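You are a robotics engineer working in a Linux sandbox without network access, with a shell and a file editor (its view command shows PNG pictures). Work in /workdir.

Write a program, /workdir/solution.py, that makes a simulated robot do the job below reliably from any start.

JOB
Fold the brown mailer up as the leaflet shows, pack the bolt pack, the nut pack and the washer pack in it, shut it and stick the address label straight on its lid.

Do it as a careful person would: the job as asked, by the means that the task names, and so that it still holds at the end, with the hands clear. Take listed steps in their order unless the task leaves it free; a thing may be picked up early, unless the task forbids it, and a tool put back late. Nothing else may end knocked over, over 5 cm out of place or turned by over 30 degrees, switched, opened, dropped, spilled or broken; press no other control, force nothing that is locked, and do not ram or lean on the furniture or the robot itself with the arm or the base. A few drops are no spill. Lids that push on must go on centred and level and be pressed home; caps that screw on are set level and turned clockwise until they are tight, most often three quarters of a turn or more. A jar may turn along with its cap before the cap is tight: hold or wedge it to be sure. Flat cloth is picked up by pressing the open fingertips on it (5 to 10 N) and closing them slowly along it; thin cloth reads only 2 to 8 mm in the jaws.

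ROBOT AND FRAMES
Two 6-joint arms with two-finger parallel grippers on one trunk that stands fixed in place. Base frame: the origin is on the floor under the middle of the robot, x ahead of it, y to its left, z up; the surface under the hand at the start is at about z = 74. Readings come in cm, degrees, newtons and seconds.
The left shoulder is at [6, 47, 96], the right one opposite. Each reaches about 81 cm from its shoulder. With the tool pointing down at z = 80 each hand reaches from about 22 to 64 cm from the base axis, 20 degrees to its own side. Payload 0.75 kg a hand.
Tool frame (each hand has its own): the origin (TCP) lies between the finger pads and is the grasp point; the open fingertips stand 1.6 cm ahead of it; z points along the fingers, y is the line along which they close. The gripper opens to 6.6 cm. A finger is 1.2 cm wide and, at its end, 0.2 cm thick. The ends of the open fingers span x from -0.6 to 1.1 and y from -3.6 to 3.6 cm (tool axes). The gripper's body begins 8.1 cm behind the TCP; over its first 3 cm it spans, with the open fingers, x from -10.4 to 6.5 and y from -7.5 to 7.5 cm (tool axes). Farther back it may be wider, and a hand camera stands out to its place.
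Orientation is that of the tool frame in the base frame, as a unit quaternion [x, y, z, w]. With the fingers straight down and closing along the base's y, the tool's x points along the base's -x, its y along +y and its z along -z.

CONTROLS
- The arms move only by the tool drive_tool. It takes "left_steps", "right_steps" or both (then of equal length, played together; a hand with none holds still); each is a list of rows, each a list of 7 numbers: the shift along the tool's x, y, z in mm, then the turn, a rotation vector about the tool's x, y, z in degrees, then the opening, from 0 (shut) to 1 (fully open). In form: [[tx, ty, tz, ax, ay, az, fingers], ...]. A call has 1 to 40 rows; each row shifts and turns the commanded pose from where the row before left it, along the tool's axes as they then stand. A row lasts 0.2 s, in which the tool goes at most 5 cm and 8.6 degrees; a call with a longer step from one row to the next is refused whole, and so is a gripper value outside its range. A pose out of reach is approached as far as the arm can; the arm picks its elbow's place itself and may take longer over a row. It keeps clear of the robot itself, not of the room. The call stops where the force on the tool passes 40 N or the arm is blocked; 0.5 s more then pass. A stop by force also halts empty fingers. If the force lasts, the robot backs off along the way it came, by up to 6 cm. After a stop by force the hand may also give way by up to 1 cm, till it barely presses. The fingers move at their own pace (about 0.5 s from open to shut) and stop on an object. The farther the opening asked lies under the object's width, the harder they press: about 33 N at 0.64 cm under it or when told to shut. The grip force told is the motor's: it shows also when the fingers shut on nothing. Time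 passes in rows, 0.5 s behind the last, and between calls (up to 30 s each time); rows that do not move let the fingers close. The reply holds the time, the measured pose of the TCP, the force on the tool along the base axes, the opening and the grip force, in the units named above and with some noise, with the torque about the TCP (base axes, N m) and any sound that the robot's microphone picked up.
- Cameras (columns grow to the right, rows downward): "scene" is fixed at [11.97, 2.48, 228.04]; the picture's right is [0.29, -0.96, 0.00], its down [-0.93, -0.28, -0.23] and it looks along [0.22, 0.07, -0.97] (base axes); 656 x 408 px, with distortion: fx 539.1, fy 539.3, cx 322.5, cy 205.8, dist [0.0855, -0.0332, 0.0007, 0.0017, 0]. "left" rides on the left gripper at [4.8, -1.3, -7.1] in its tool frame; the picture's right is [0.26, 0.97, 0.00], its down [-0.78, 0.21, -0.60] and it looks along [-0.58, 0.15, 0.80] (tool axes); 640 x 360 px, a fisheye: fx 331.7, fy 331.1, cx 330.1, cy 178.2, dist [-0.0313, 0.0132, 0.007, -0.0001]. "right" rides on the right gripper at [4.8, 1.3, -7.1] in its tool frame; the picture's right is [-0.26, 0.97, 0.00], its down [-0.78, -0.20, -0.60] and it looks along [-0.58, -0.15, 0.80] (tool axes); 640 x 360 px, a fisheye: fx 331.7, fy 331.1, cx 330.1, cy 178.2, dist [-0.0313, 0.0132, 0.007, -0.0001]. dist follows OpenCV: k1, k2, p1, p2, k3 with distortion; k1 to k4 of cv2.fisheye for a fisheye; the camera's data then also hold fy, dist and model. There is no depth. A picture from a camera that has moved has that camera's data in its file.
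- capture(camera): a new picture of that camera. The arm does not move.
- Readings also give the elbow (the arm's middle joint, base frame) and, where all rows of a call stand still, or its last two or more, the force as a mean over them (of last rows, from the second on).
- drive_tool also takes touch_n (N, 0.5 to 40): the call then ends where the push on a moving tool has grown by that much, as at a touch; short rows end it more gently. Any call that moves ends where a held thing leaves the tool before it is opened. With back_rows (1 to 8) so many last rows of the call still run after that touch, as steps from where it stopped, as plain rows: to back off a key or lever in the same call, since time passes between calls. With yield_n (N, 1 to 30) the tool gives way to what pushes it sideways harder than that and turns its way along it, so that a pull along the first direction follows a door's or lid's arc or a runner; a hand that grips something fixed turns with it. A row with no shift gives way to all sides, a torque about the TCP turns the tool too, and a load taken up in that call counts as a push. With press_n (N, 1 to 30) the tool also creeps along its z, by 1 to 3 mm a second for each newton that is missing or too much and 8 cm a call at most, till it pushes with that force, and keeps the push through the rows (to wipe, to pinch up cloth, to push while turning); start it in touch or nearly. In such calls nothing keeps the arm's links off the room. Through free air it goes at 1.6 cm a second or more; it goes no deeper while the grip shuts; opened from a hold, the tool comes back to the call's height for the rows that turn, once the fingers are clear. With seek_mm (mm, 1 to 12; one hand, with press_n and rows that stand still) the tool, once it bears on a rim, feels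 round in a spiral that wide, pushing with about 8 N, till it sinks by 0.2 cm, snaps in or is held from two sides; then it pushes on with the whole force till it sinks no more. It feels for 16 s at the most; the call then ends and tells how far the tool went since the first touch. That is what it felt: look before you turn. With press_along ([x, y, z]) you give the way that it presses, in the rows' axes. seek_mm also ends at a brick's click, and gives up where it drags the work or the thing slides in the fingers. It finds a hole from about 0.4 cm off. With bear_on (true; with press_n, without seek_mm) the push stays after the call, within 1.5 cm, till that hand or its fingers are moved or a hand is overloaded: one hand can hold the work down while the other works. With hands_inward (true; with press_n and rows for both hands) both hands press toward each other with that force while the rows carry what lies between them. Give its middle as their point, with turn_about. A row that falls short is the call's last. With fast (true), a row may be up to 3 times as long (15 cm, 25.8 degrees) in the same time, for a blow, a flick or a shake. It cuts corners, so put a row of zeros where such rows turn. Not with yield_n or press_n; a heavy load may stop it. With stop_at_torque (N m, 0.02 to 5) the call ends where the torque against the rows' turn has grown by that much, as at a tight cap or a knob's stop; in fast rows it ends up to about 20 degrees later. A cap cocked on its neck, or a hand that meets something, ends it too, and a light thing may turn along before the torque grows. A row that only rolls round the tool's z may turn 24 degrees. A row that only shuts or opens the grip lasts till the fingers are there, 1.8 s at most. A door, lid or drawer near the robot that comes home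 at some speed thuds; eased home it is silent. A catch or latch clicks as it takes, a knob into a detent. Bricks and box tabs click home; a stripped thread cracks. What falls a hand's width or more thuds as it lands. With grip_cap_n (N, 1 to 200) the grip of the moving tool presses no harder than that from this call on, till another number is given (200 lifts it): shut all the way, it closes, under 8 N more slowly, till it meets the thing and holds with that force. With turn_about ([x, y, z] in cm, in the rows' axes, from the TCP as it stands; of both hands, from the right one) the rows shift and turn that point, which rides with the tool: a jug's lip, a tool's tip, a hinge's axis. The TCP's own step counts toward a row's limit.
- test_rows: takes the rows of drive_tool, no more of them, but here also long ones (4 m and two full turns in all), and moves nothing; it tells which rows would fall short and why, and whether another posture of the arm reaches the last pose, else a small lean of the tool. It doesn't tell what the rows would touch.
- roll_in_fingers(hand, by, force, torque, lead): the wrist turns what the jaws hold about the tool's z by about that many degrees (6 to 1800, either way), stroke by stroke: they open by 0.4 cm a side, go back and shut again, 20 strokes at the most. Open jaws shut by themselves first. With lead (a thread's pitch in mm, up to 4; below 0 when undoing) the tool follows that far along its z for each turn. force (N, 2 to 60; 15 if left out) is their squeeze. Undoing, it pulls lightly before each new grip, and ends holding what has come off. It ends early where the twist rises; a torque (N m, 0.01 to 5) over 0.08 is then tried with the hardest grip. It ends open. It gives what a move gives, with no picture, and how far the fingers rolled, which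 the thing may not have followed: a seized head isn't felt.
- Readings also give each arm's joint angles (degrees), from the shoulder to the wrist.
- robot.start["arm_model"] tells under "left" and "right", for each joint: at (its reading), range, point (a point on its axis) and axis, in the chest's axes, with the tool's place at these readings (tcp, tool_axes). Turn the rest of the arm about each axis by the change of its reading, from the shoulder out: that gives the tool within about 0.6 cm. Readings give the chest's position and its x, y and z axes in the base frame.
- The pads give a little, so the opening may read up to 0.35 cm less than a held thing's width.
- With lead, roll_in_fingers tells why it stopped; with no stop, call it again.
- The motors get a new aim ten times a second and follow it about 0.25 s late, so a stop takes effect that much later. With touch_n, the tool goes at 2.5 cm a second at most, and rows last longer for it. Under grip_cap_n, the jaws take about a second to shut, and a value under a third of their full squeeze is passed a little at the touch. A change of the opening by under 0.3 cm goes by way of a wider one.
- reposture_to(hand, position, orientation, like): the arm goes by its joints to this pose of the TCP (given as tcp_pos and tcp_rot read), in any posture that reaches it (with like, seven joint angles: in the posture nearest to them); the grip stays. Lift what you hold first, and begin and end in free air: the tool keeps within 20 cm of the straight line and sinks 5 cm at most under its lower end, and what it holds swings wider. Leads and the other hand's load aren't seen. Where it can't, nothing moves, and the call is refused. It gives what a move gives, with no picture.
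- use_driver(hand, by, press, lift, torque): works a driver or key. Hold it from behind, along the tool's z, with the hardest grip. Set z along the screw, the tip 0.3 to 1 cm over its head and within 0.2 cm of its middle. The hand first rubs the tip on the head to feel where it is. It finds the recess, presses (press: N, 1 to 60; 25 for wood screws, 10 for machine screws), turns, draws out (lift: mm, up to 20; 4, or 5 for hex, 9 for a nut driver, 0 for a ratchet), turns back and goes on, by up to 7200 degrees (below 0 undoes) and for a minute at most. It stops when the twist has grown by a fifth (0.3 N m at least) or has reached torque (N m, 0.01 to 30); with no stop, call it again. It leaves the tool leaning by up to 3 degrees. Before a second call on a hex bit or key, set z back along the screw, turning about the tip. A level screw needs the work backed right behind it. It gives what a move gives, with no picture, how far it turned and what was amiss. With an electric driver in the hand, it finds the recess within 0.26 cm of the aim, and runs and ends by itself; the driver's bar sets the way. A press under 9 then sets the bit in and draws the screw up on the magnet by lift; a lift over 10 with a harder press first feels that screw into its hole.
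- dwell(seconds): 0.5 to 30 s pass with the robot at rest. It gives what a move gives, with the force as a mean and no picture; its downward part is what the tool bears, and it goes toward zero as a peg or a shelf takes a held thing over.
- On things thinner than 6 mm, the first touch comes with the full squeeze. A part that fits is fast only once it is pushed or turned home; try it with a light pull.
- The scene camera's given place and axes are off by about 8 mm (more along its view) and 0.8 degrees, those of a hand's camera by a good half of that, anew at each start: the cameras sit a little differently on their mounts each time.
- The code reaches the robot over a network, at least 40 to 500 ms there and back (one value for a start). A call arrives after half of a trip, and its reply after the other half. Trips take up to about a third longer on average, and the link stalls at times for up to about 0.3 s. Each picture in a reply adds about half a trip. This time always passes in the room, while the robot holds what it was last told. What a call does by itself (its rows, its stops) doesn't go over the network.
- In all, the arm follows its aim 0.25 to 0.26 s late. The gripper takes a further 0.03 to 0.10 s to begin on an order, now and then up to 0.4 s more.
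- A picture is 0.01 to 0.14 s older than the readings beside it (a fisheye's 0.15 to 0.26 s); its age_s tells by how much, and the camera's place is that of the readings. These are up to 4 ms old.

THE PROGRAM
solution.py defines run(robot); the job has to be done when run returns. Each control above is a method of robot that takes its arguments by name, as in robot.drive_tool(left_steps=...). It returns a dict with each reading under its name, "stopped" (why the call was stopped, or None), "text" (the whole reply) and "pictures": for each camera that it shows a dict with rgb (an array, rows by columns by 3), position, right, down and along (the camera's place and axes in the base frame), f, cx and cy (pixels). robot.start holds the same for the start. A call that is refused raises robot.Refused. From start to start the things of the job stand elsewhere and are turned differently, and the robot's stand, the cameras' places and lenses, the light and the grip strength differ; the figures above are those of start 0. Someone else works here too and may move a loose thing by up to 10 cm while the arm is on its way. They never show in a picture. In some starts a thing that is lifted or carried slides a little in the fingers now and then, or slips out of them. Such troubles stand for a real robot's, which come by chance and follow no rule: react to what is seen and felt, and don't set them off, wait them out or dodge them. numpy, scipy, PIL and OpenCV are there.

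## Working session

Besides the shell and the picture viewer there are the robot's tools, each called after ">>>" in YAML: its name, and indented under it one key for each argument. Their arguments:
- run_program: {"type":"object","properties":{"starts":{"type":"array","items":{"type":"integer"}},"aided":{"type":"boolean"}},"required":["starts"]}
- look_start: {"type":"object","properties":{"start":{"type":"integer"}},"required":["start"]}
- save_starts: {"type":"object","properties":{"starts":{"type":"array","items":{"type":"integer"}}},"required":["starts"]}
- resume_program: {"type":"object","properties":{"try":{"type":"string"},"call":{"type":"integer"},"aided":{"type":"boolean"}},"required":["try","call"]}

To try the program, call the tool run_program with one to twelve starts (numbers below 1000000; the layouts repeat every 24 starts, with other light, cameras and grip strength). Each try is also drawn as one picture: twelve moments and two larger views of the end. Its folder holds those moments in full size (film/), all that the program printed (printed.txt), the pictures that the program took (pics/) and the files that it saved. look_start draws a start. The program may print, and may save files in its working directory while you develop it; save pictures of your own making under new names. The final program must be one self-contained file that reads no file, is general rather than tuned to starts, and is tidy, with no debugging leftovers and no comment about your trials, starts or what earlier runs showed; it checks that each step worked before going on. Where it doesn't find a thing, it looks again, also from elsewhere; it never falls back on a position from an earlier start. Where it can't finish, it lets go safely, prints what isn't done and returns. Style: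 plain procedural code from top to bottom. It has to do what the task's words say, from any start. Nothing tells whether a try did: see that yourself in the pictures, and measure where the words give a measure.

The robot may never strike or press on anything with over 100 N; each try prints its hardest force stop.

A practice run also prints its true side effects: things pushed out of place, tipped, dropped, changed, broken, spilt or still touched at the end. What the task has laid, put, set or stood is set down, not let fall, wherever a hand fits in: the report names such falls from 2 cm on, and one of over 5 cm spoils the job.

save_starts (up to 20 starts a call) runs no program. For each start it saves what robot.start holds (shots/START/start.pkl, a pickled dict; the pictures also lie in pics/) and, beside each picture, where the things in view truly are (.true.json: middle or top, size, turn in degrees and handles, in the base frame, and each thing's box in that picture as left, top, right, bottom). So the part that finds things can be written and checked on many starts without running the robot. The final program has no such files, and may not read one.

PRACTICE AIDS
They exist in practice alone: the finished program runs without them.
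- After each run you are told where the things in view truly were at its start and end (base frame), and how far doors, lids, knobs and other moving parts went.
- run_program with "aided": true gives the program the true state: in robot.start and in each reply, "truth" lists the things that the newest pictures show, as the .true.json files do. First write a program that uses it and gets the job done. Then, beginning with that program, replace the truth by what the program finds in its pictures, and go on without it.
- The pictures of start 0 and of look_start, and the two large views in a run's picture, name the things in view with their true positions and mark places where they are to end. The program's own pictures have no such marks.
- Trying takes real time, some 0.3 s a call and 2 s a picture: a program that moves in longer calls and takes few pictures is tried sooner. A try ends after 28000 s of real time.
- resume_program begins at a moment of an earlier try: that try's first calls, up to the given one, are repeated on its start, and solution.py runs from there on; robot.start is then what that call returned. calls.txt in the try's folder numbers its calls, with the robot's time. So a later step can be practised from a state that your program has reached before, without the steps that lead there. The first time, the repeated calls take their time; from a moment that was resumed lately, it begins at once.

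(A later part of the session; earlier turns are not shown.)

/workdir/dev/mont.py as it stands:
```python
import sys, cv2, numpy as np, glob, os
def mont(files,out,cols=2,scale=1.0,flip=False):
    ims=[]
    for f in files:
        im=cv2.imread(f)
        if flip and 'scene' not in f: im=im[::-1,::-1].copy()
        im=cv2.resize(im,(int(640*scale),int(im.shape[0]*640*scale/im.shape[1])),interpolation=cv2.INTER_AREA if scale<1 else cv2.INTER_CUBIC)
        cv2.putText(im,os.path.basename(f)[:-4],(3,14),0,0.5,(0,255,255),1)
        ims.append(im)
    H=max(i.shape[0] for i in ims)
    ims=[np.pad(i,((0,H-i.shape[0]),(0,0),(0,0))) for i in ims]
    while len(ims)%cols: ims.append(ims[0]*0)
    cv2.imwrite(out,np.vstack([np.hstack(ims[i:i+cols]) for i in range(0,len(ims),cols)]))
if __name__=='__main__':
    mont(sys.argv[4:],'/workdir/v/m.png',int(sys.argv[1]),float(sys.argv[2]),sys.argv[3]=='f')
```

```bash
cd /workdir; for s in 148 153 149; do echo == $s; ls runs/092_start$s/pics | grep png | tail -22 | tr '\n' ' '; echo; tail -150 runs/092_start$s/calls.txt | awk '{printf "%s:%s:%s ", $1,$2,$3}'; echo; done; cat /tmp/mont.py
```

```text
== 148
688_right.png 691_right.png 694_right.png 700_left.png 709_right.png 718_right.png 723_right.png 730_right.png 759_right.png 762_right.png 765_right.png 769_right.png 776_right.png 779_right.png 782_right.png 785_right.png 789_left.png 798_right.png 808_right.png 835_right.png 838_right.png 841_right.png 
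632:1055.0:s 633:1057.6:s 634:1058.8:s 635:1058.9:s 636:1061.5:s 637:1062.6:s 638:1064.6:s 639:1065.7:s 640:1067.0:s 641:1067.1:s 642:1069.0:s 643:1070.4:s 644:1071.9:s 645:1073.1:s 646:1076.1:s 647:1077.5:s 648:1079.3:s 649:1080.5:s 650:1080.6:s 651:1083.8:s 652:1084.9:s 653:1086.1:s 654:1087.9:s 655:1089.0:s 656:1090.2:s 657:1092.0:s 658:1093.2:s 659:1093.4:s 660:1094.6:s 661:1096.0:s 662:1097.3:s 663:1098.5:s 664:1098.8:s 665:1099.9:s 666:1101.1:s 667:1102.4:s 668:1103.8:s 669:1105.0:s 670:1105.1:s 671:1106.7:s 672:1107.7:s 673:1110.6:s 674:1112.8:s 675:1113.8:s 676:1115.1:s 677:1116.8:s 678:1117.9:s 679:1119.3:s 680:1120.3:s 681:1121.1:s 682:1122.2:s 683:1123.7:s 684:1124.5:s 685:1125.9:s 686:1127.3:s 687:1128.8:s 688:1130.6:s 689:1132.5:s 690:1137.1:s 691:1139.1:s 692:1139.9:s 693:1140.8:s 694:1141.7:s 695:1143.5:s 696:1144.7:s 697:1146.2:s 698:1147.4:s 699:1147.5:s 700:1149.4:s 701:1150.6:s 702:1150.7:s 703:1153.4:s 704:1154.6:s 705:1154.7:s 706:1157.5:s 707:1158.7:s 708:1158.8:s 709:1161.0:s 710:1161.8:s 711:1165.9:s 712:1167.6:s 713:1170.0:s 714:1171.2:s 715:1171.3:s 716:1173.0:s 717:1174.3:s 718:1174.4:s 719:1177.3:s 720:1178.5:s 721:1178.6:s 722:1181.6:s 723:1182.8:s 724:1183.0:s 725:1184.7:s 726:1187.0:s 727:1188.2:s 728:1188.3:s 729:1190.3:s 730:1191.7:s 731:1193.1:s 732:1194.3:s 733:1197.4:s 734:1198.9:s 735:1200.2:s 736:1201.5:s 737:1201.7:s 738:1204.9:s 739:1206.0:s 740:1207.2:s 741:1209.0:s 742:1210.2:s 743:1211.3:s 744:1212.6:s 745:1213.8:s 746:1215.0:s 747:1215.2:s 748:1216.8:s 749:1217.9:s 750:1218.9:s 751:1219.9:s 752:1223.2:s 753:1225.4:s 754:1227.0:s 755:1228.2:s 756:1230.0:s 757:1231.0:s 758:1232.3:s 759:1233.9:s 760:1235.6:s 761:1237.0:s 762:1237.8:s 763:1238.6:s 764:1239.7:s 765:1240.7:s 766:1241.9:s 767:1246.6:s 768:1248.8:s 769:1250.7:s 770:1251.8:s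 771:1253.3:s 772:1254.5:s 773:1254.6:s 774:1256.4:s 775:1257.6:s 776:1257.7:s 777:1260.1:s 778:1261.3:s 779:1261.4:s 780:1264.3:s 781:1265.9:s 
== 153
576_right.png 586_right.png 595_right.png 621_right.png 624_right.png 627_right.png 633_left.png 643_right.png 653_right.png 678_right.png 681_right.png 684_right.png 690_left.png 700_right.png 710_right.png 733_right.png 736_right.png 739_right.png 743_right.png 753_right.png 756_right.png 759_right.png 
549:1167.8:s 550:1169.4:s 551:1170.9:s 552:1172.4:s 553:1174.2:s 554:1176.2:s 555:1178.6:s 556:1183.6:s 557:1186.7:s 558:1189.0:s 559:1190.4:s 560:1192.3:s 561:1193.8:s 562:1194.4:s 563:1196.8:s 564:1198.4:s 565:1198.9:s 566:1202.4:s 567:1204.0:s 568:1204.5:s 569:1208.4:s 570:1209.9:s 571:1212.1:s 572:1213.6:s 573:1215.3:s 574:1215.8:s 575:1218.6:s 576:1220.8:s 577:1222.6:s 578:1224.2:s 579:1226.7:s 580:1228.5:s 581:1230.3:s 582:1231.9:s 583:1232.4:s 584:1236.1:s 585:1237.7:s 586:1239.2:s 587:1241.4:s 588:1242.9:s 589:1244.4:s 590:1246.1:s 591:1247.8:s 592:1249.4:s 593:1249.9:s 594:1252.1:s 595:1255.3:s 596:1257.9:s 597:1259.3:s 598:1261.3:s 599:1262.8:s 600:1265.0:s 601:1266.6:s 602:1268.6:s 603:1270.3:s 604:1271.6:s 605:1273.6:s 606:1275.7:s 607:1278.1:s 608:1283.1:s 609:1285.5:s 610:1286.7:s 611:1288.0:s 612:1289.2:s 613:1291.4:s 614:1292.9:s 615:1294.8:s 616:1296.4:s 617:1296.8:s 618:1299.2:s 619:1300.8:s 620:1301.3:s 621:1304.3:s 622:1306.0:s 623:1306.5:s 624:1309.0:s 625:1310.5:s 626:1312.8:s 627:1314.4:s 628:1316.0:s 629:1316.5:s 630:1319.1:s 631:1320.7:s 632:1322.5:s 633:1324.3:s 634:1326.0:s 635:1328.4:s 636:1330.2:s 637:1332.0:s 638:1333.6:s 639:1334.1:s 640:1337.8:s 641:1339.4:s 642:1340.9:s 643:1343.0:s 644:1344.5:s 645:1346.0:s 646:1347.6:s 647:1349.3:s 648:1350.9:s 649:1351.4:s 650:1353.4:s 651:1354.8:s 652:1358.2:s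 653:1360.8:s 654:1362.2:s 655:1363.6:s 656:1365.0:s 657:1366.4:s 658:1367.6:s 659:1369.0:s 660:1370.2:s 661:1371.4:s 662:1372.8:s 663:1374.3:s 664:1376.1:s 665:1381.1:s 666:1383.8:s 667:1386.1:s 668:1387.9:s 669:1389.8:s 670:1391.4:s 671:1391.9:s 672:1394.3:s 673:1395.9:s 674:1396.4:s 675:1399.5:s 676:1401.0:s 677:1401.6:s 678:1404.1:s 679:1406.7:s 680:1408.4:s 681:1408.9:s 682:1411.0:s 683:1412.4:s 684:1414.6:s 685:1419.6:s 686:1422.2:s 687:1423.8:s 688:1425.7:s 689:1427.3:s 690:1427.8:s 691:1430.6:s 692:1432.2:s 693:1432.7:s 694:1435.8:s 695:1437.4:s 696:1438.0:s 697:1443.3:s 698:1445.7:s 
== 149
503_left.png 511_left.png 516_right.png 532_left.png 545_left.png 554_left.png 559_left.png 575_right.png 585_right.png 595_right.png 622_right.png 625_right.png 628_right.png 634_left.png 643_right.png 653_right.png 676_right.png 679_right.png 682_right.png 697_left.png 704_left.png 723_left.png 
517:933.1:s 518:936.4:s 519:937.7:s 520:937.9:s 521:939.5:s 522:941.7:s 523:943.9:s 524:945.2:s 525:948.8:s 526:953.5:s 527:956.0:s 528:958.4:s 529:959.7:s 530:959.9:s 531:963.4:s 532:964.7:s 533:966.0:s 534:968.0:s 535:969.3:s 536:970.8:s 537:974.8:s 538:976.0:s 539:976.2:s 540:978.1:s 541:979.2:s 542:983.3:s 543:985.7:s 544:987.5:s 545:988.8:s 546:990.5:s 547:992.0:s 548:993.4:s 549:995.1:s 550:997.1:s 551:998.8:s 552:1000.4:s 553:1001.2:s 554:1002.6:s 555:1004.1:s 556:1005.5:s 557:1006.9:s 558:1008.2:s 559:1012.9:s 560:1015.2:s 561:1017.1:s 562:1019.1:s 563:1020.7:s 564:1021.9:s 565:1022.1:s 566:1024.0:s 567:1025.3:s 568:1025.4:s 569:1027.9:s 570:1029.2:s 571:1029.4:s 572:1032.1:s 573:1033.3:s 574:1035.3:s 575:1036.6:s 576:1037.8:s 577:1038.0:s 578:1040.1:s 579:1041.5:s 580:1043.1:s 581:1044.4:s 582:1046.5:s 583:1048.3:s 584:1049.9:s 585:1051.2:s 586:1051.4:s 587:1054.7:s 588:1055.8:s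 589:1057.0:s 590:1058.9:s 591:1060.1:s 592:1061.3:s 593:1062.6:s 594:1063.9:s 595:1065.2:s 596:1065.4:s 597:1067.0:s 598:1068.1:s 599:1071.4:s 600:1073.7:s 601:1074.8:s 602:1075.9:s 603:1077.0:s 604:1078.2:s 605:1079.0:s 606:1080.2:s 607:1081.1:s 608:1082.0:s 609:1082.9:s 610:1084.0:s 611:1085.3:s 612:1090.0:s 613:1092.3:s 614:1094.2:s 615:1097.0:s 616:1098.5:s 617:1099.8:s 618:1100.0:s 619:1101.9:s 620:1103.2:s 621:1103.4:s 622:1105.6:s 623:1106.9:s 624:1107.1:s 625:1108.5:s 626:1111.3:s 627:1112.4:s 628:1113.5:s 629:1114.6:s 630:1115.7:s 631:1117.0:s 632:1118.0:s 633:1121.0:s 634:1122.7:s 635:1124.6:s 636:1126.6:s 637:1127.9:s 638:1128.1:s 639:1130.6:s 640:1132.1:s 641:1133.2:s 642:1134.2:s 643:1135.3:s 644:1136.6:s 645:1136.8:s 646:1138.0:s 647:1139.1:s 648:1140.2:s 649:1141.3:s 650:1144.6:s 651:1146.0:s 652:1147.9:s 653:1149.4:s 654:1150.5:s 655:1155.4:s 656:1159.5:s 657:1161.8:s 658:1170.7:s 659:1178.3:s 660:1180.1:s 661:1182.3:s 662:1184.3:s 663:1185.6:s 664:1185.8:s 665:1187.8:s 666:1188.8:s 
import sys, cv2, numpy as np
out=sys.argv[1]; cols=int(sys.argv[2]); ims=[]
for a in sys.argv[3:]:
    run,names=a.split(':')
    for n in names.split(','):
        import glob
        f=glob.glob('/workdir/runs/%s/pics/%s_*.png'%(run,n))[0]
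        im=cv2.imread(f)
        im=np.clip((im/255.)**0.75*255,0,255).astype(np.uint8)
        im=cv2.resize(im,(480,270),interpolation=cv2.INTER_AREA)
        cv2.putText(im,run[-3:]+' '+n,(4,16),0,0.55,(0,255,255),2)
        ims.append(im)
while len(ims)%cols: ims.append(ims[0]*0)
cv2.imwrite(out,np.vstack([np.hstack(ims[i:i+cols]) for i in range(0,len(ims),cols)]))
```

```bash
cd /workdir; ls runs/092_start148/pics | grep png | tail -42 | tr '\n' ' '; echo; sed -n 520,620p runs/092_start148/calls.txt | cut -c1-60 | awk '{printf "%s:%s:%s ", $1,$2,substr($4,1,5)}'; head -5 runs/092_start148/calls.txt
```

```text
485_left.png 494_left.png 499_right.png 514_left.png 525_left.png 537_left.png 542_left.png 546_left.png 565_right.png 575_right.png 581_right.png 591_right.png 617_right.png 620_right.png 623_right.png 629_left.png 639_right.png 650_right.png 655_right.png 661_right.png 688_right.png 691_right.png 694_right.png 700_left.png 709_right.png 718_right.png 723_right.png 730_right.png 759_right.png 762_right.png 765_right.png 769_right.png 776_right.png 779_right.png 782_right.png 785_right.png 789_left.png 798_right.png 808_right.png 835_right.png 838_right.png 841_right.png 
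520:897.8:drive 521:899.9:drive 522:901.3:drive 523:902.2:repos 524:903.5:dwell 525:903.6:captu 526:906.7:drive 527:908.0:drive 528:909.2:repos 529:911.1:repos 530:912.4:repos 531:913.5:drive 532:914.7:repos 533:916.0:repos 534:917.2:dwell 535:917.4:captu 536:918.9:drive 537:919.9:drive 538:924.0:drive 539:926.3:drive 540:927.7:drive 541:929.5:drive 542:931.0:drive 543:932.8:drive 544:934.1:drive 545:935.1:drive 546:936.2:drive 547:937.2:repos 548:938.5:repos 549:939.9:repos 550:941.4:drive 551:943.0:drive 552:944.1:drive 553:946.0:drive 554:950.6:dwell 555:952.9:drive 556:954.7:drive 557:955.8:drive 558:957.3:repos 559:958.5:dwell 560:958.7:captu 561:960.5:repos 562:961.8:dwell 563:961.9:captu 564:964.2:repos 565:965.5:dwell 566:965.6:captu 567:967.8:drive 568:969.0:repos 569:970.9:repos 570:972.0:repos 571:973.2:dwell 572:973.4:captu 573:975.3:drive 574:976.3:drive 575:977.7:drive 576:979.2:drive 577:980.4:drive 578:983.4:drive 579:984.9:drive 580:986.3:repos 581:987.5:dwell 582:987.6:captu 583:990.8:drive 584:991.9:drive 585:993.0:repos 586:994.8:repos 587:996.0:repos 588:997.0:drive 589:998.3:repos 590:999.6:repos 591:1000.8:dwell 592:1000.9:captu 593:1002.2:drive 594:1003.5:repos 595:1004.9:repos 596:1006.1:dwell 597:1006.2:captu 598:1007.3:repos 599:1008.4:drive 600:1009.8:repos 601:1011.1:repos 602:1012.3:dwell 603:1012.5:captu 604:1014.0:drive 605:1016.9:drive 606:1019.1:drive 607:1020.1:drive 608:1021.4:drive 609:1023.1:drive 610:1024.1:drive 611:1025.5:drive 612:1026.9:drive 613:1028.3:drive 614:1029.6:drive 615:1030.5:repos 616:1031.8:repos 617:1033.6:drive 618:1034.9:drive 619:1036.3:drive 620:1041.0:dwell 1 0.8 s reposture_to
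2 1.7 s reposture_to
3 3.0 s reposture_to
4 4.6 s reposture_to
5 4.7 s capture
```

```bash
cd /workdir; python3 /tmp/mont.py /tmp/m.png 4 092_start148:537,542,546,565,575,581,591,617,620,623,629,639,650,655,661,688,691,694,700,709
```

```text
(no output)
```

View /tmp/m.png

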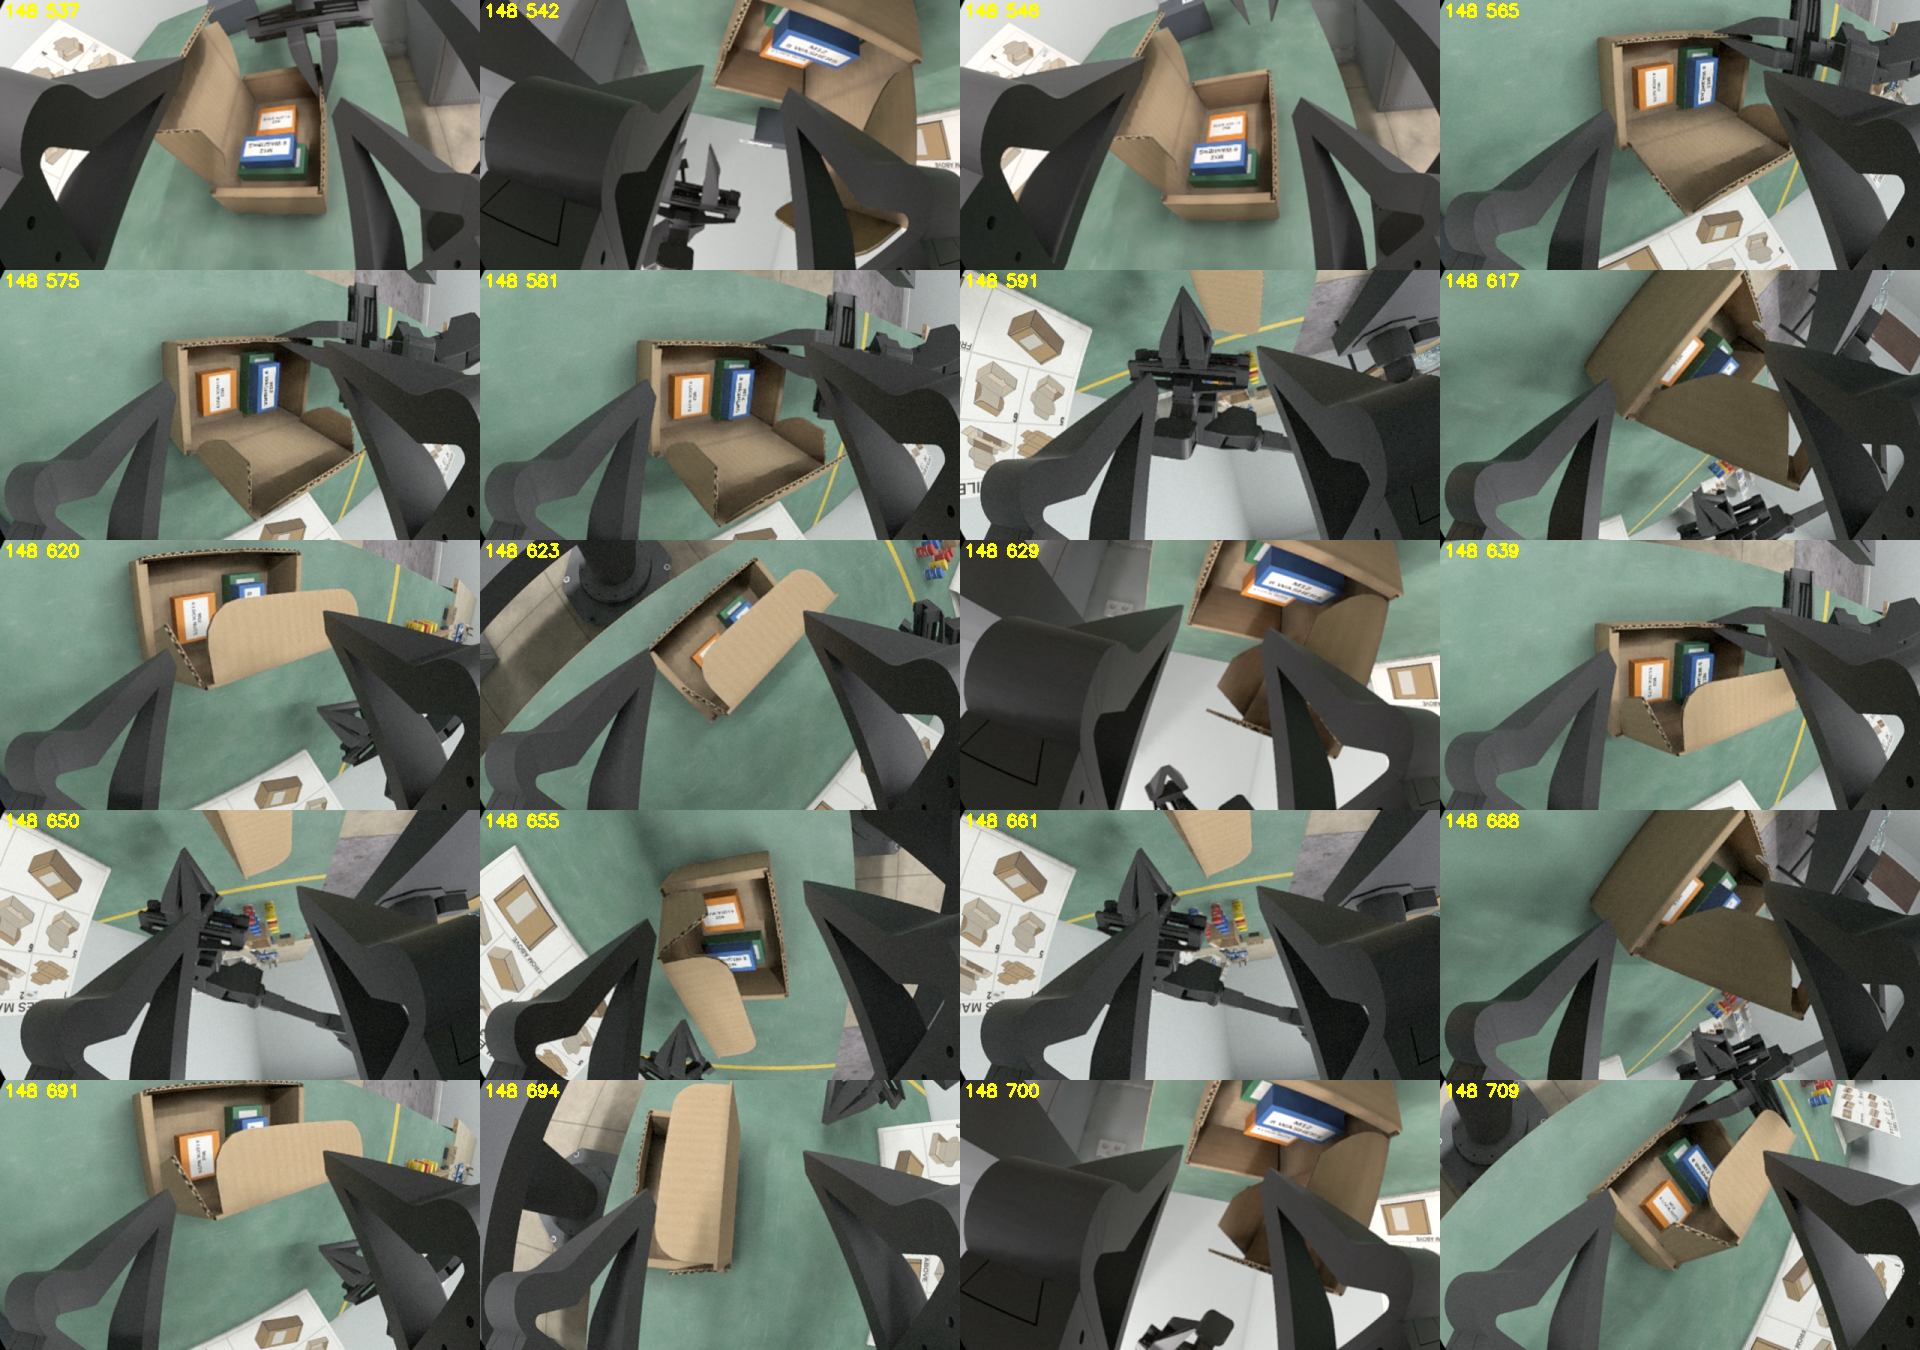

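```bash
cd /workdir; sed -n 470,526p runs/092_start148/calls.txt | cut -c1-60 | awk '{printf "%s:%s:%s ", $1,$2,substr($4,1,5)}'; echo; ls runs/092_start148/; cat src/52_inspect.py
```

```text
470:799.6:repos 471:800.9:dwell 472:801.0:captu 473:802.5:drive 474:804.8:repos 475:807.0:repos 476:808.2:drive 477:809.3:drive 478:812.8:drive 479:817.4:dwell 480:819.9:drive 481:822.3:repos 482:823.5:dwell 483:823.6:captu 484:827.1:drive 485:828.1:drive 486:830.4:repos 487:831.6:dwell 488:831.7:captu 489:833.9:drive 490:836.1:repos 491:837.3:dwell 492:837.4:captu 493:838.6:drive 494:840.9:repos 495:842.7:drive 496:843.7:drive 497:844.7:drive 498:846.1:drive 499:847.6:drive 500:848.8:drive 501:852.9:repos 502:854.6:drive 503:855.6:drive 504:863.1:drive 505:867.7:dwell 506:871.8:drive 507:873.1:drive 508:875.8:repos 509:877.0:dwell 510:877.1:captu 511:878.6:drive 512:880.8:repos 513:882.0:drive 514:885.6:drive 515:890.2:dwell 516:892.7:drive 517:895.0:repos 518:896.2:dwell 519:896.3:captu 520:897.8:drive 521:899.9:drive 522:901.3:drive 523:902.2:repos 524:903.5:dwell 525:903.6:captu 526:906.7:drive 
calls.txt
film
film.png
pics
printed.txt
solution.py


# ---------------------------------------------------------------- keeping track of the mailer

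def expect(**angles):
    world['angles'].update(angles)


def strayed(place, other):
    """How far the mailer's walls lie from where they would at the other place."""
    return np.hypot(*(place - other)[:2]) + 0.15 * abs(wrap(place[2] - other[2]))


def mailer_points(worked=()):
    """Points on the mailer's rims in the base frame, more of them on the panels that were worked on."""
    points = placed(panel_poses(state_of(world['place'], world['angles'])), RIM_PANELS, RIM_POINTS)
    return np.vstack([points[::6], points[np.isin(RIM_PANELS, [list(PANELS).index(name) for name in worked])][::2]])


def note_state(state):
    """Take a state on record. A side that is rolled in is locked square."""
    angles = dict(zip(CREASES, state[FIRST_CREASE:]))
    for side in world['locked']:
        angles.update({side + part: 90.0 for part in (' outer', ' top', ' inner', ' front ear', ' back ear')})
    angles['lid'] = min(angles['lid'], 92.0)
    world.update(place=np.r_[state[:2], wrap(state[2] + 90) - 90], angles=angles, seen=dict(angles))


def within(goals, angles):
    return all(low <= angles[name] <= high for name, (low, high) in goals.items())


def inspect(hand, goals=()):
    """Look at the mailer and note its place and its creases' angles; what comes as a surprise is looked at from elsewhere too.

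    The goals name the creases that were worked on, and the angles between which they should now lie."""
    s, angles, goals, place = SIGN[hand], world['angles'], dict(goals), world['place']
    eyes = [(10, -1, 31), (17, 6, 29), (8, 0, 43)] if angles['back'] < 20 else [(16, -8, 25), (9, -6, 31), (20, -3, 34)]
    edgewise = [(23, -2, 12)] if 'lid' in goals else [(22, -8, 16)] if 'front' in goals and angles['front'] < 45 else []
    guesses = [{name: world['seen'][name] for name in goals}] if goals else []
    guesses += [{hand + ' outer': 50, hand + ' top': 55, hand + ' inner': inner} for inner in (0, 55) if hand + ' top' in goals]
    pictures, best = [], (0.55, None)
    for count, (X, Y, Z) in enumerate(edgewise + eyes):
        pictures.append(look_from(hand, in_base((s * X, Y, Z)), mailer_points(goals)))
        tag('inspect', goals)
        if count < len(edgewise):
            continue
        state, quality = track(pictures[::-1][:2 + len(edgewise)], goals, guesses)
        compare('inspect', state, quality, goals)
        if quality > best[0] - 0.1 * (best[1] is not None):
            best, world['place'] = (quality, state), state[:3]
        plain = strayed(state[:3], place) < 2.0 and within(goals, dict(zip(CREASES, state[FIRST_CREASE:])))
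        if quality > 0.72 and (plain or count > len(edgewise)):
            break
    if best[1] is None:
        raise Setback('the mailer was not found')
    note_state(best[1])


def line_up(hand, poses):
    """Travel to the first pose; unless a hand holds the mailer, make sure that it was not moved meanwhile."""
    approach(hand, poses)
    if any(map(holds, HANDS)):
        return
    place = world['place']
    state, quality = track([look(hand)], search=False)
    tag('line')
    compare('line', state, quality)
    if quality < 0.55 or strayed(state[:3], place) > 0.8:
        inspect(hand)
        if strayed(world['place'], place) > 0.5:
            raise Moved()
        world['place'] = place
        approach(hand, poses)


def post_watcher(hand, eye, poses=()):
    """Bring a hand's camera to where it can watch the mailer while the other hand goes through these poses, and take a first look."""
    others = [q for pose in poses for q in postures(OTHER[hand], *pose[:2])]
    return watch_mailer(look_from(hand, in_base(eye), mailer_points(), others))


def watch_mailer(picture):
    """Note the mailer's place as the watching hand's picture shows it, and return the picture."""
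    state, quality = track([picture])
    tag('watch')
    compare('watch', state, quality)
    if quality < 0.5:
        raise Setback('the mailer is out of sight')
    world['place'] = np.r_[state[:2], wrap(state[2] + 90) - 90]
    return picture
```

```bash
cd /workdir; python3 - <<'E'
import cv2,glob,numpy as np
ims=[]
for n in (575,581,617,620):
    im=cv2.imread(glob.glob('runs/092_start148/pics/%d_*.png'%n)[0]); im=np.clip((im/255.)**0.7*255,0,255).astype(np.uint8)
    ims.append(cv2.resize(im,None,fx=1.4,fy=1.4))
cv2.imwrite('/tmp/m.png',np.vstack([np.hstack(ims[:2]),np.hstack(ims[2:])]))
E
python3 /tmp/mont.py /tmp/m2.png 4 092_start153:576,586,595,621,624,627,633,643,653,678,681,684,733,736,753,756
```

```text
(no output)
```

View /tmp/m.png

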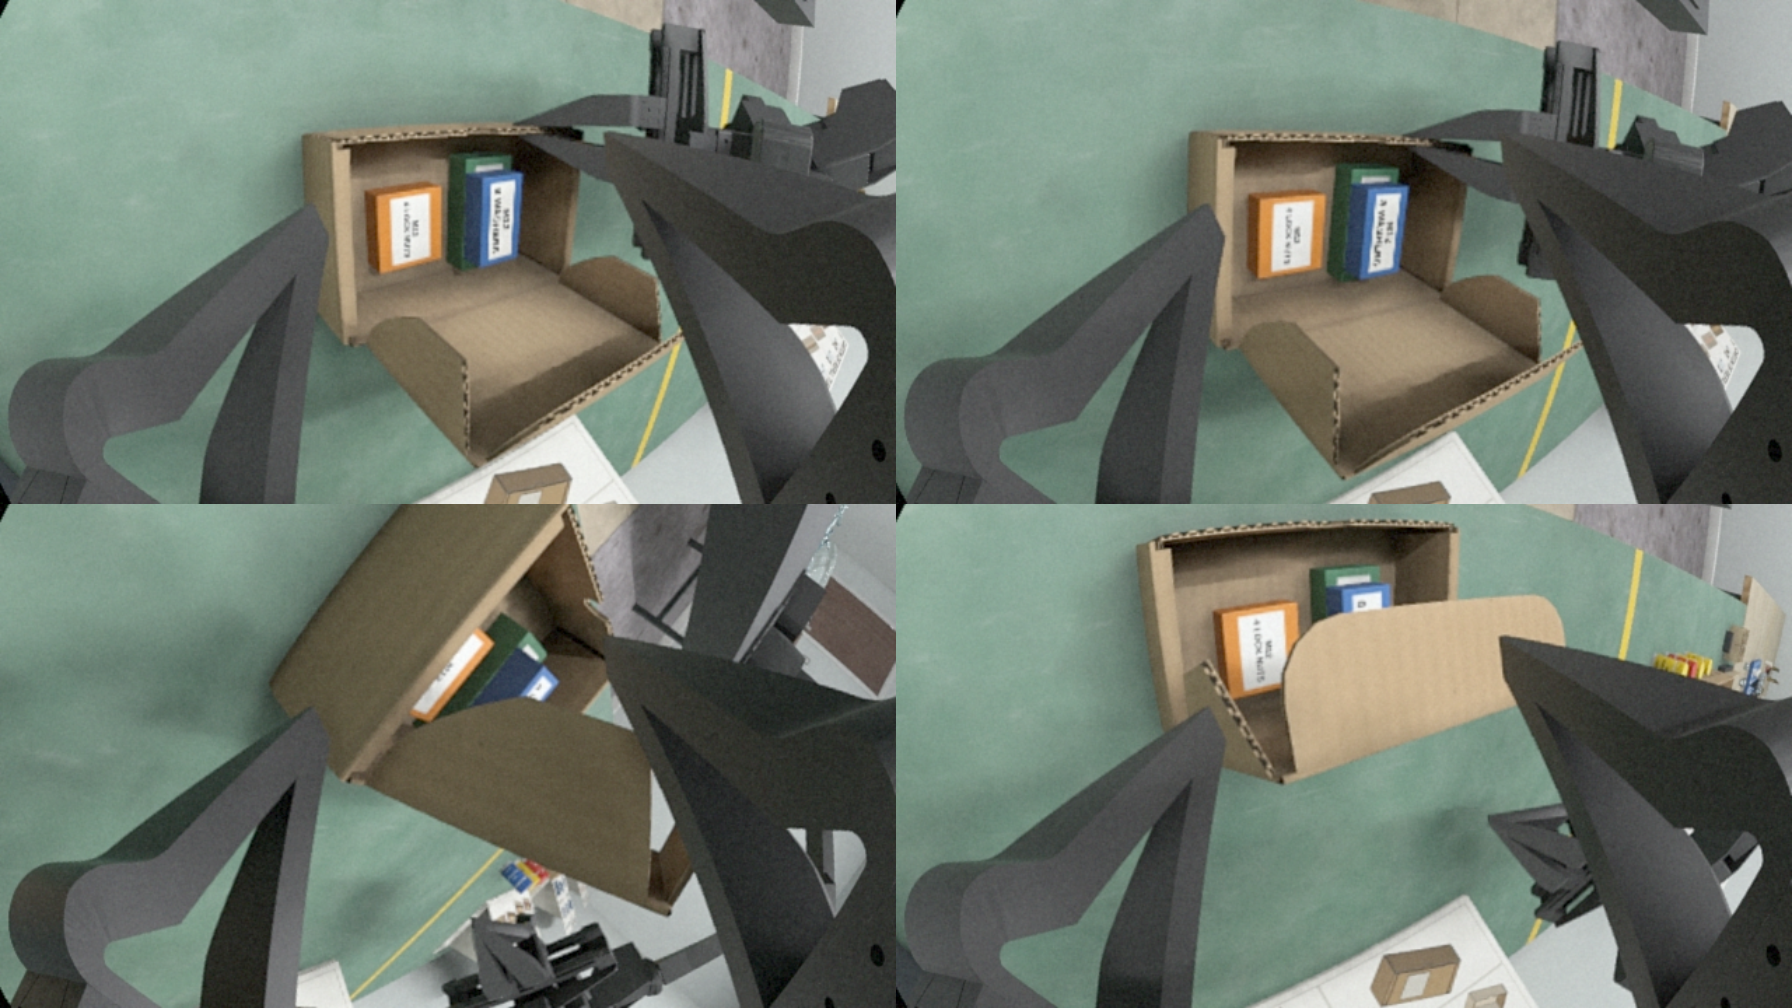

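View /tmp/m2.png

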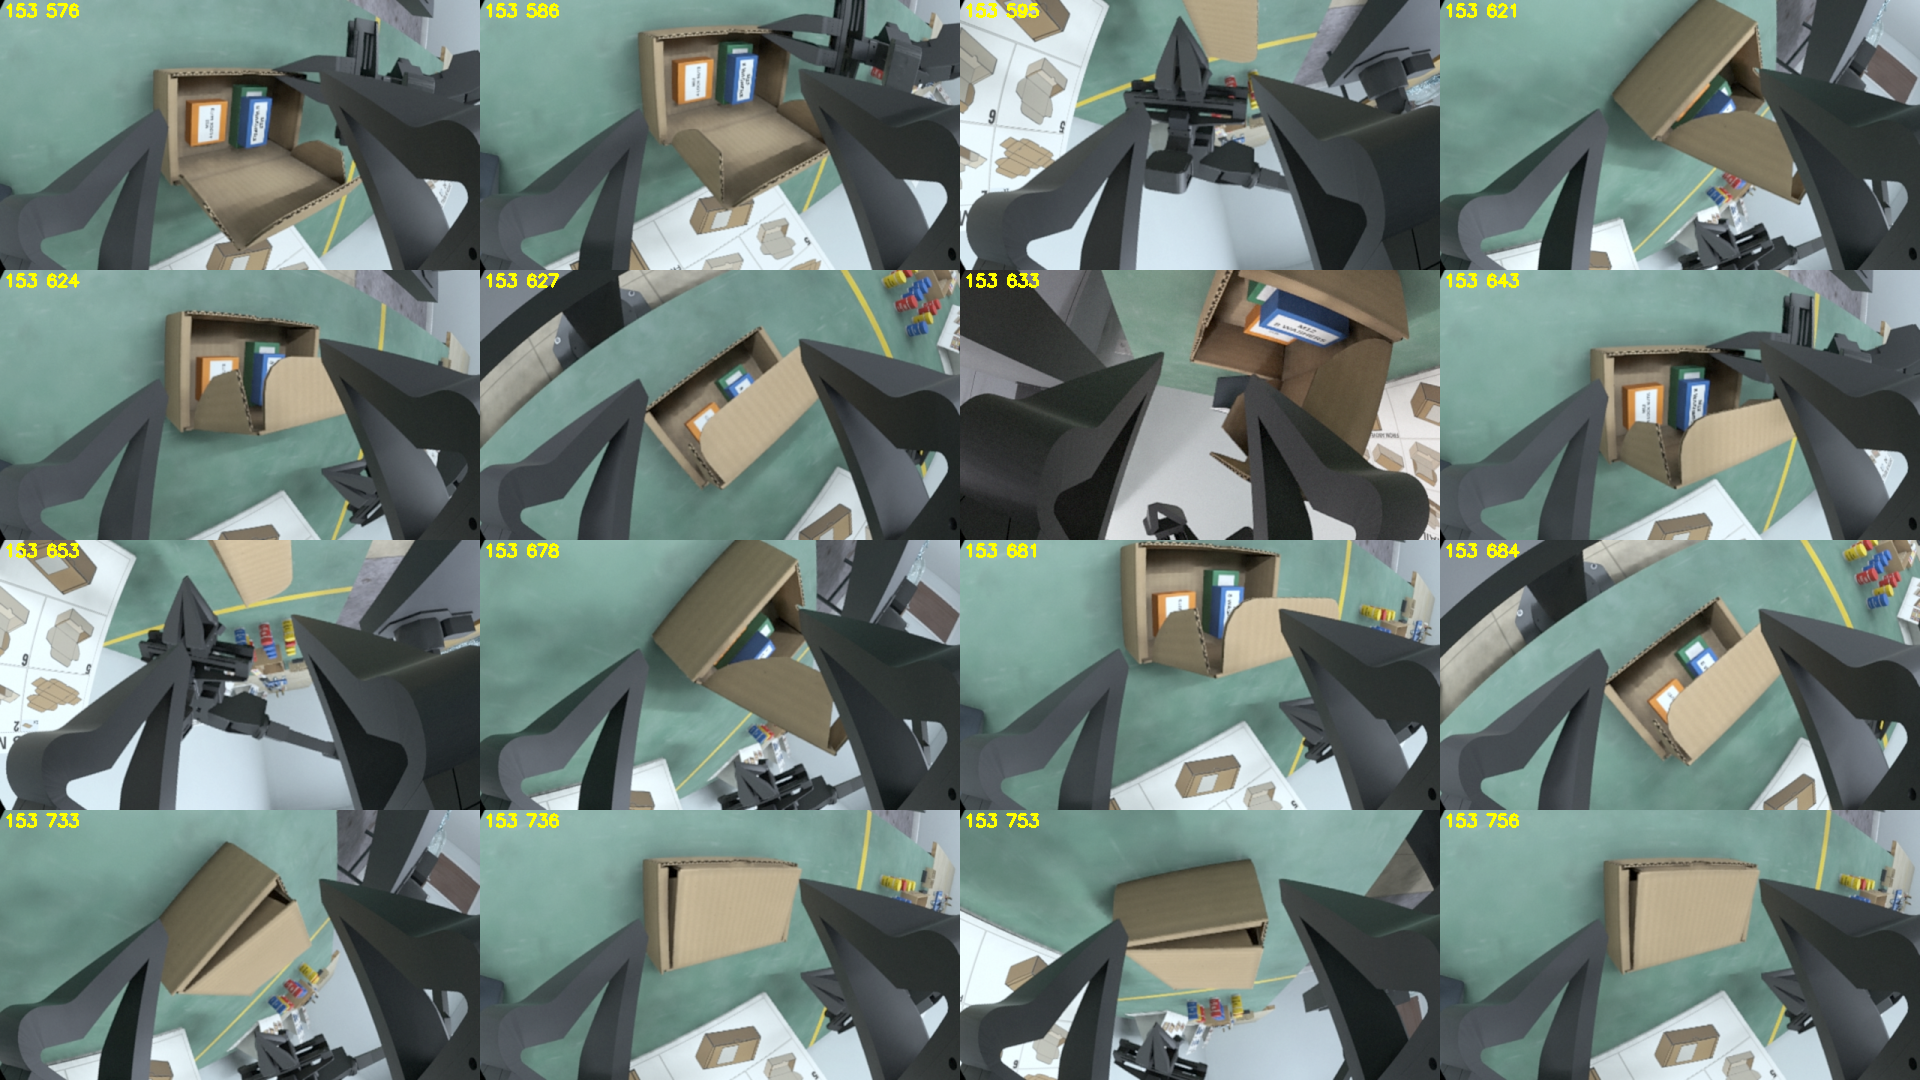

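```bash
cd /workdir; ls runs/092_start153/film runs/092_start148/film runs/092_start149/film; cat /tmp/lidtrack.py; sed -n 535,560p runs/092_start148/calls.txt | awk '{printf "%s:%s:%s ", $1,$2,substr($4,1,5)}'; echo; sed -n 520,570p runs/092_start153/calls.txt | awk '{printf "%s:%s:%s ", $1,$2,substr($4,1,5)}'
```

```text
runs/092_start148/film:
00_0s.png
01_48s.png
02_83s.png
03_132s.png
04_206s.png
05_294s.png
06_450s.png
07_588s.png
08_723s.png
09_893s.png
10_1044s.png
11_1266s.png

runs/092_start149/film:
00_0s.png
01_35s.png
02_83s.png
03_121s.png
04_195s.png
05_272s.png
06_433s.png
07_595s.png
08_737s.png
09_866s.png
10_1071s.png
11_1189s.png

runs/092_start153/film:
00_0s.png
01_46s.png
02_86s.png
03_147s.png
04_230s.png
05_355s.png
06_496s.png
07_684s.png
08_845s.png
09_1044s.png
10_1221s.png
11_1446s.png
import sys, glob, json, re, cv2, numpy as np, importlib.util
spec=importlib.util.spec_from_file_location('S','/workdir/src_081/final.py'); S=importlib.util.module_from_spec(spec); spec.loader.exec_module(S)
from scipy.spatial.transform import Rotation
S.camera_pose=lambda p,*a,**k:(np.array(p['position']),Rotation.from_matrix(np.column_stack([p['right'],p['down'],p['along']])).as_matrix())
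S.holds=lambda h:False
A=dict.fromkeys(S.CREASES,90.0); A.update({'front':86,'back':91,'left wing':97,'right wing':97})
def load(f):
    p=json.load(open(f[:-3]+'json')); p['rgb']=cv2.imread(f)[:,:,::-1]; p['camera']='left'; return S.balanced(p)
for run in sys.argv[1:]:
    S.world.clear(); S.world.update(table=74.0)
    fs=sorted(glob.glob('/workdir/runs/%s/pics/*_left.png'%run))[-30:]
    sel=[f for f in fs if (lambda j:j['position'][2]<91 and j['position'][0]<36 and abs(j['along'][2])<0.5)(json.load(open(f[:-3]+'json')))]
    out=[]; pose=None
    for f in sel[:8]:
        v=[S.as_view(load(f))]
        spread=np.r_[2.,2.,8.,1.5,4,4,[15. if n in('lid','flap') else 2. for n in S.CREASES]]
        if pose is None:
            st=S.state_of(np.array([42.5,2,-90.]),{**A,'lid':22,'flap':105})
            poses=[]
            for dz in (-1.5,0,1.5):
                s=st.copy(); s[3]=dz; poses+=[x[:6] for x in S.search_place(v[0],s)[:2]]
            combos=[(20,105),(3,65)]
        else:
            poses=[pose,pose+[1.5,0,0,0,0,0]]; combos=[(l,fl) for l in (20,35,52,72) for fl in (70,100,122)]
        fits=[]
        for p in poses:
            for l,fl in combos:
                s=S.state_of(p[:3],{**A,'lid':l,'flap':fl}); s[3:6]=p[3:6]
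                s=S.refine(v,s,s,spread,(20,12,7,4,3)); fits.append((*S.agreement(v,s),s))
        sc,q,s=max(fits,key=lambda r:r[0]); first=pose is None; pose=s[:6]
        if first: p0=pose
        a=dict(zip(S.CREASES,s[6:]))
        out.append('%s l%d f%d dx%.1f q%.2f'%(f.split('/')[-1][:3],a['lid'],a['flap'],pose[0]-p0[0],q))
    print(run[-3:],' | '.join(out),flush=True)
535:917.4:captu 536:918.9:drive 537:919.9:drive 538:924.0:drive 539:926.3:drive 540:927.7:drive 541:929.5:drive 542:931.0:drive 543:932.8:drive 544:934.1:drive 545:935.1:drive 546:936.2:drive 547:937.2:repos 548:938.5:repos 549:939.9:repos 550:941.4:drive 551:943.0:drive 552:944.1:drive 553:946.0:drive 554:950.6:dwell 555:952.9:drive 556:954.7:drive 557:955.8:drive 558:957.3:repos 559:958.5:dwell 560:958.7:captu 
520:1104.7:repos 521:1106.7:repos 522:1108.3:drive 523:1112.3:drive 524:1117.3:dwell 525:1120.1:drive 526:1123.0:repos 527:1124.6:dwell 528:1125.2:captu 529:1129.3:drive 530:1131.0:drive 531:1132.7:repos 532:1135.1:repos 533:1136.7:repos 534:1138.2:drive 535:1140.2:repos 536:1141.9:dwell 537:1142.4:captu 538:1145.0:drive 539:1146.4:drive 540:1147.8:drive 541:1152.0:drive 542:1154.6:drive 543:1156.2:drive 544:1157.8:drive 545:1159.7:drive 546:1160.8:repos 547:1162.7:repos 548:1165.1:drive 549:1167.8:drive 550:1169.4:drive 551:1170.9:drive 552:1172.4:drive 553:1174.2:drive 554:1176.2:drive 555:1178.6:drive 556:1183.6:dwell 557:1186.7:drive 558:1189.0:drive 559:1190.4:drive 560:1192.3:repos 561:1193.8:dwell 562:1194.4:captu 563:1196.8:repos 564:1198.4:dwell 565:1198.9:captu 566:1202.4:repos 567:1204.0:dwell 568:1204.5:captu 569:1208.4:drive 570:1209.9:repos 
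```

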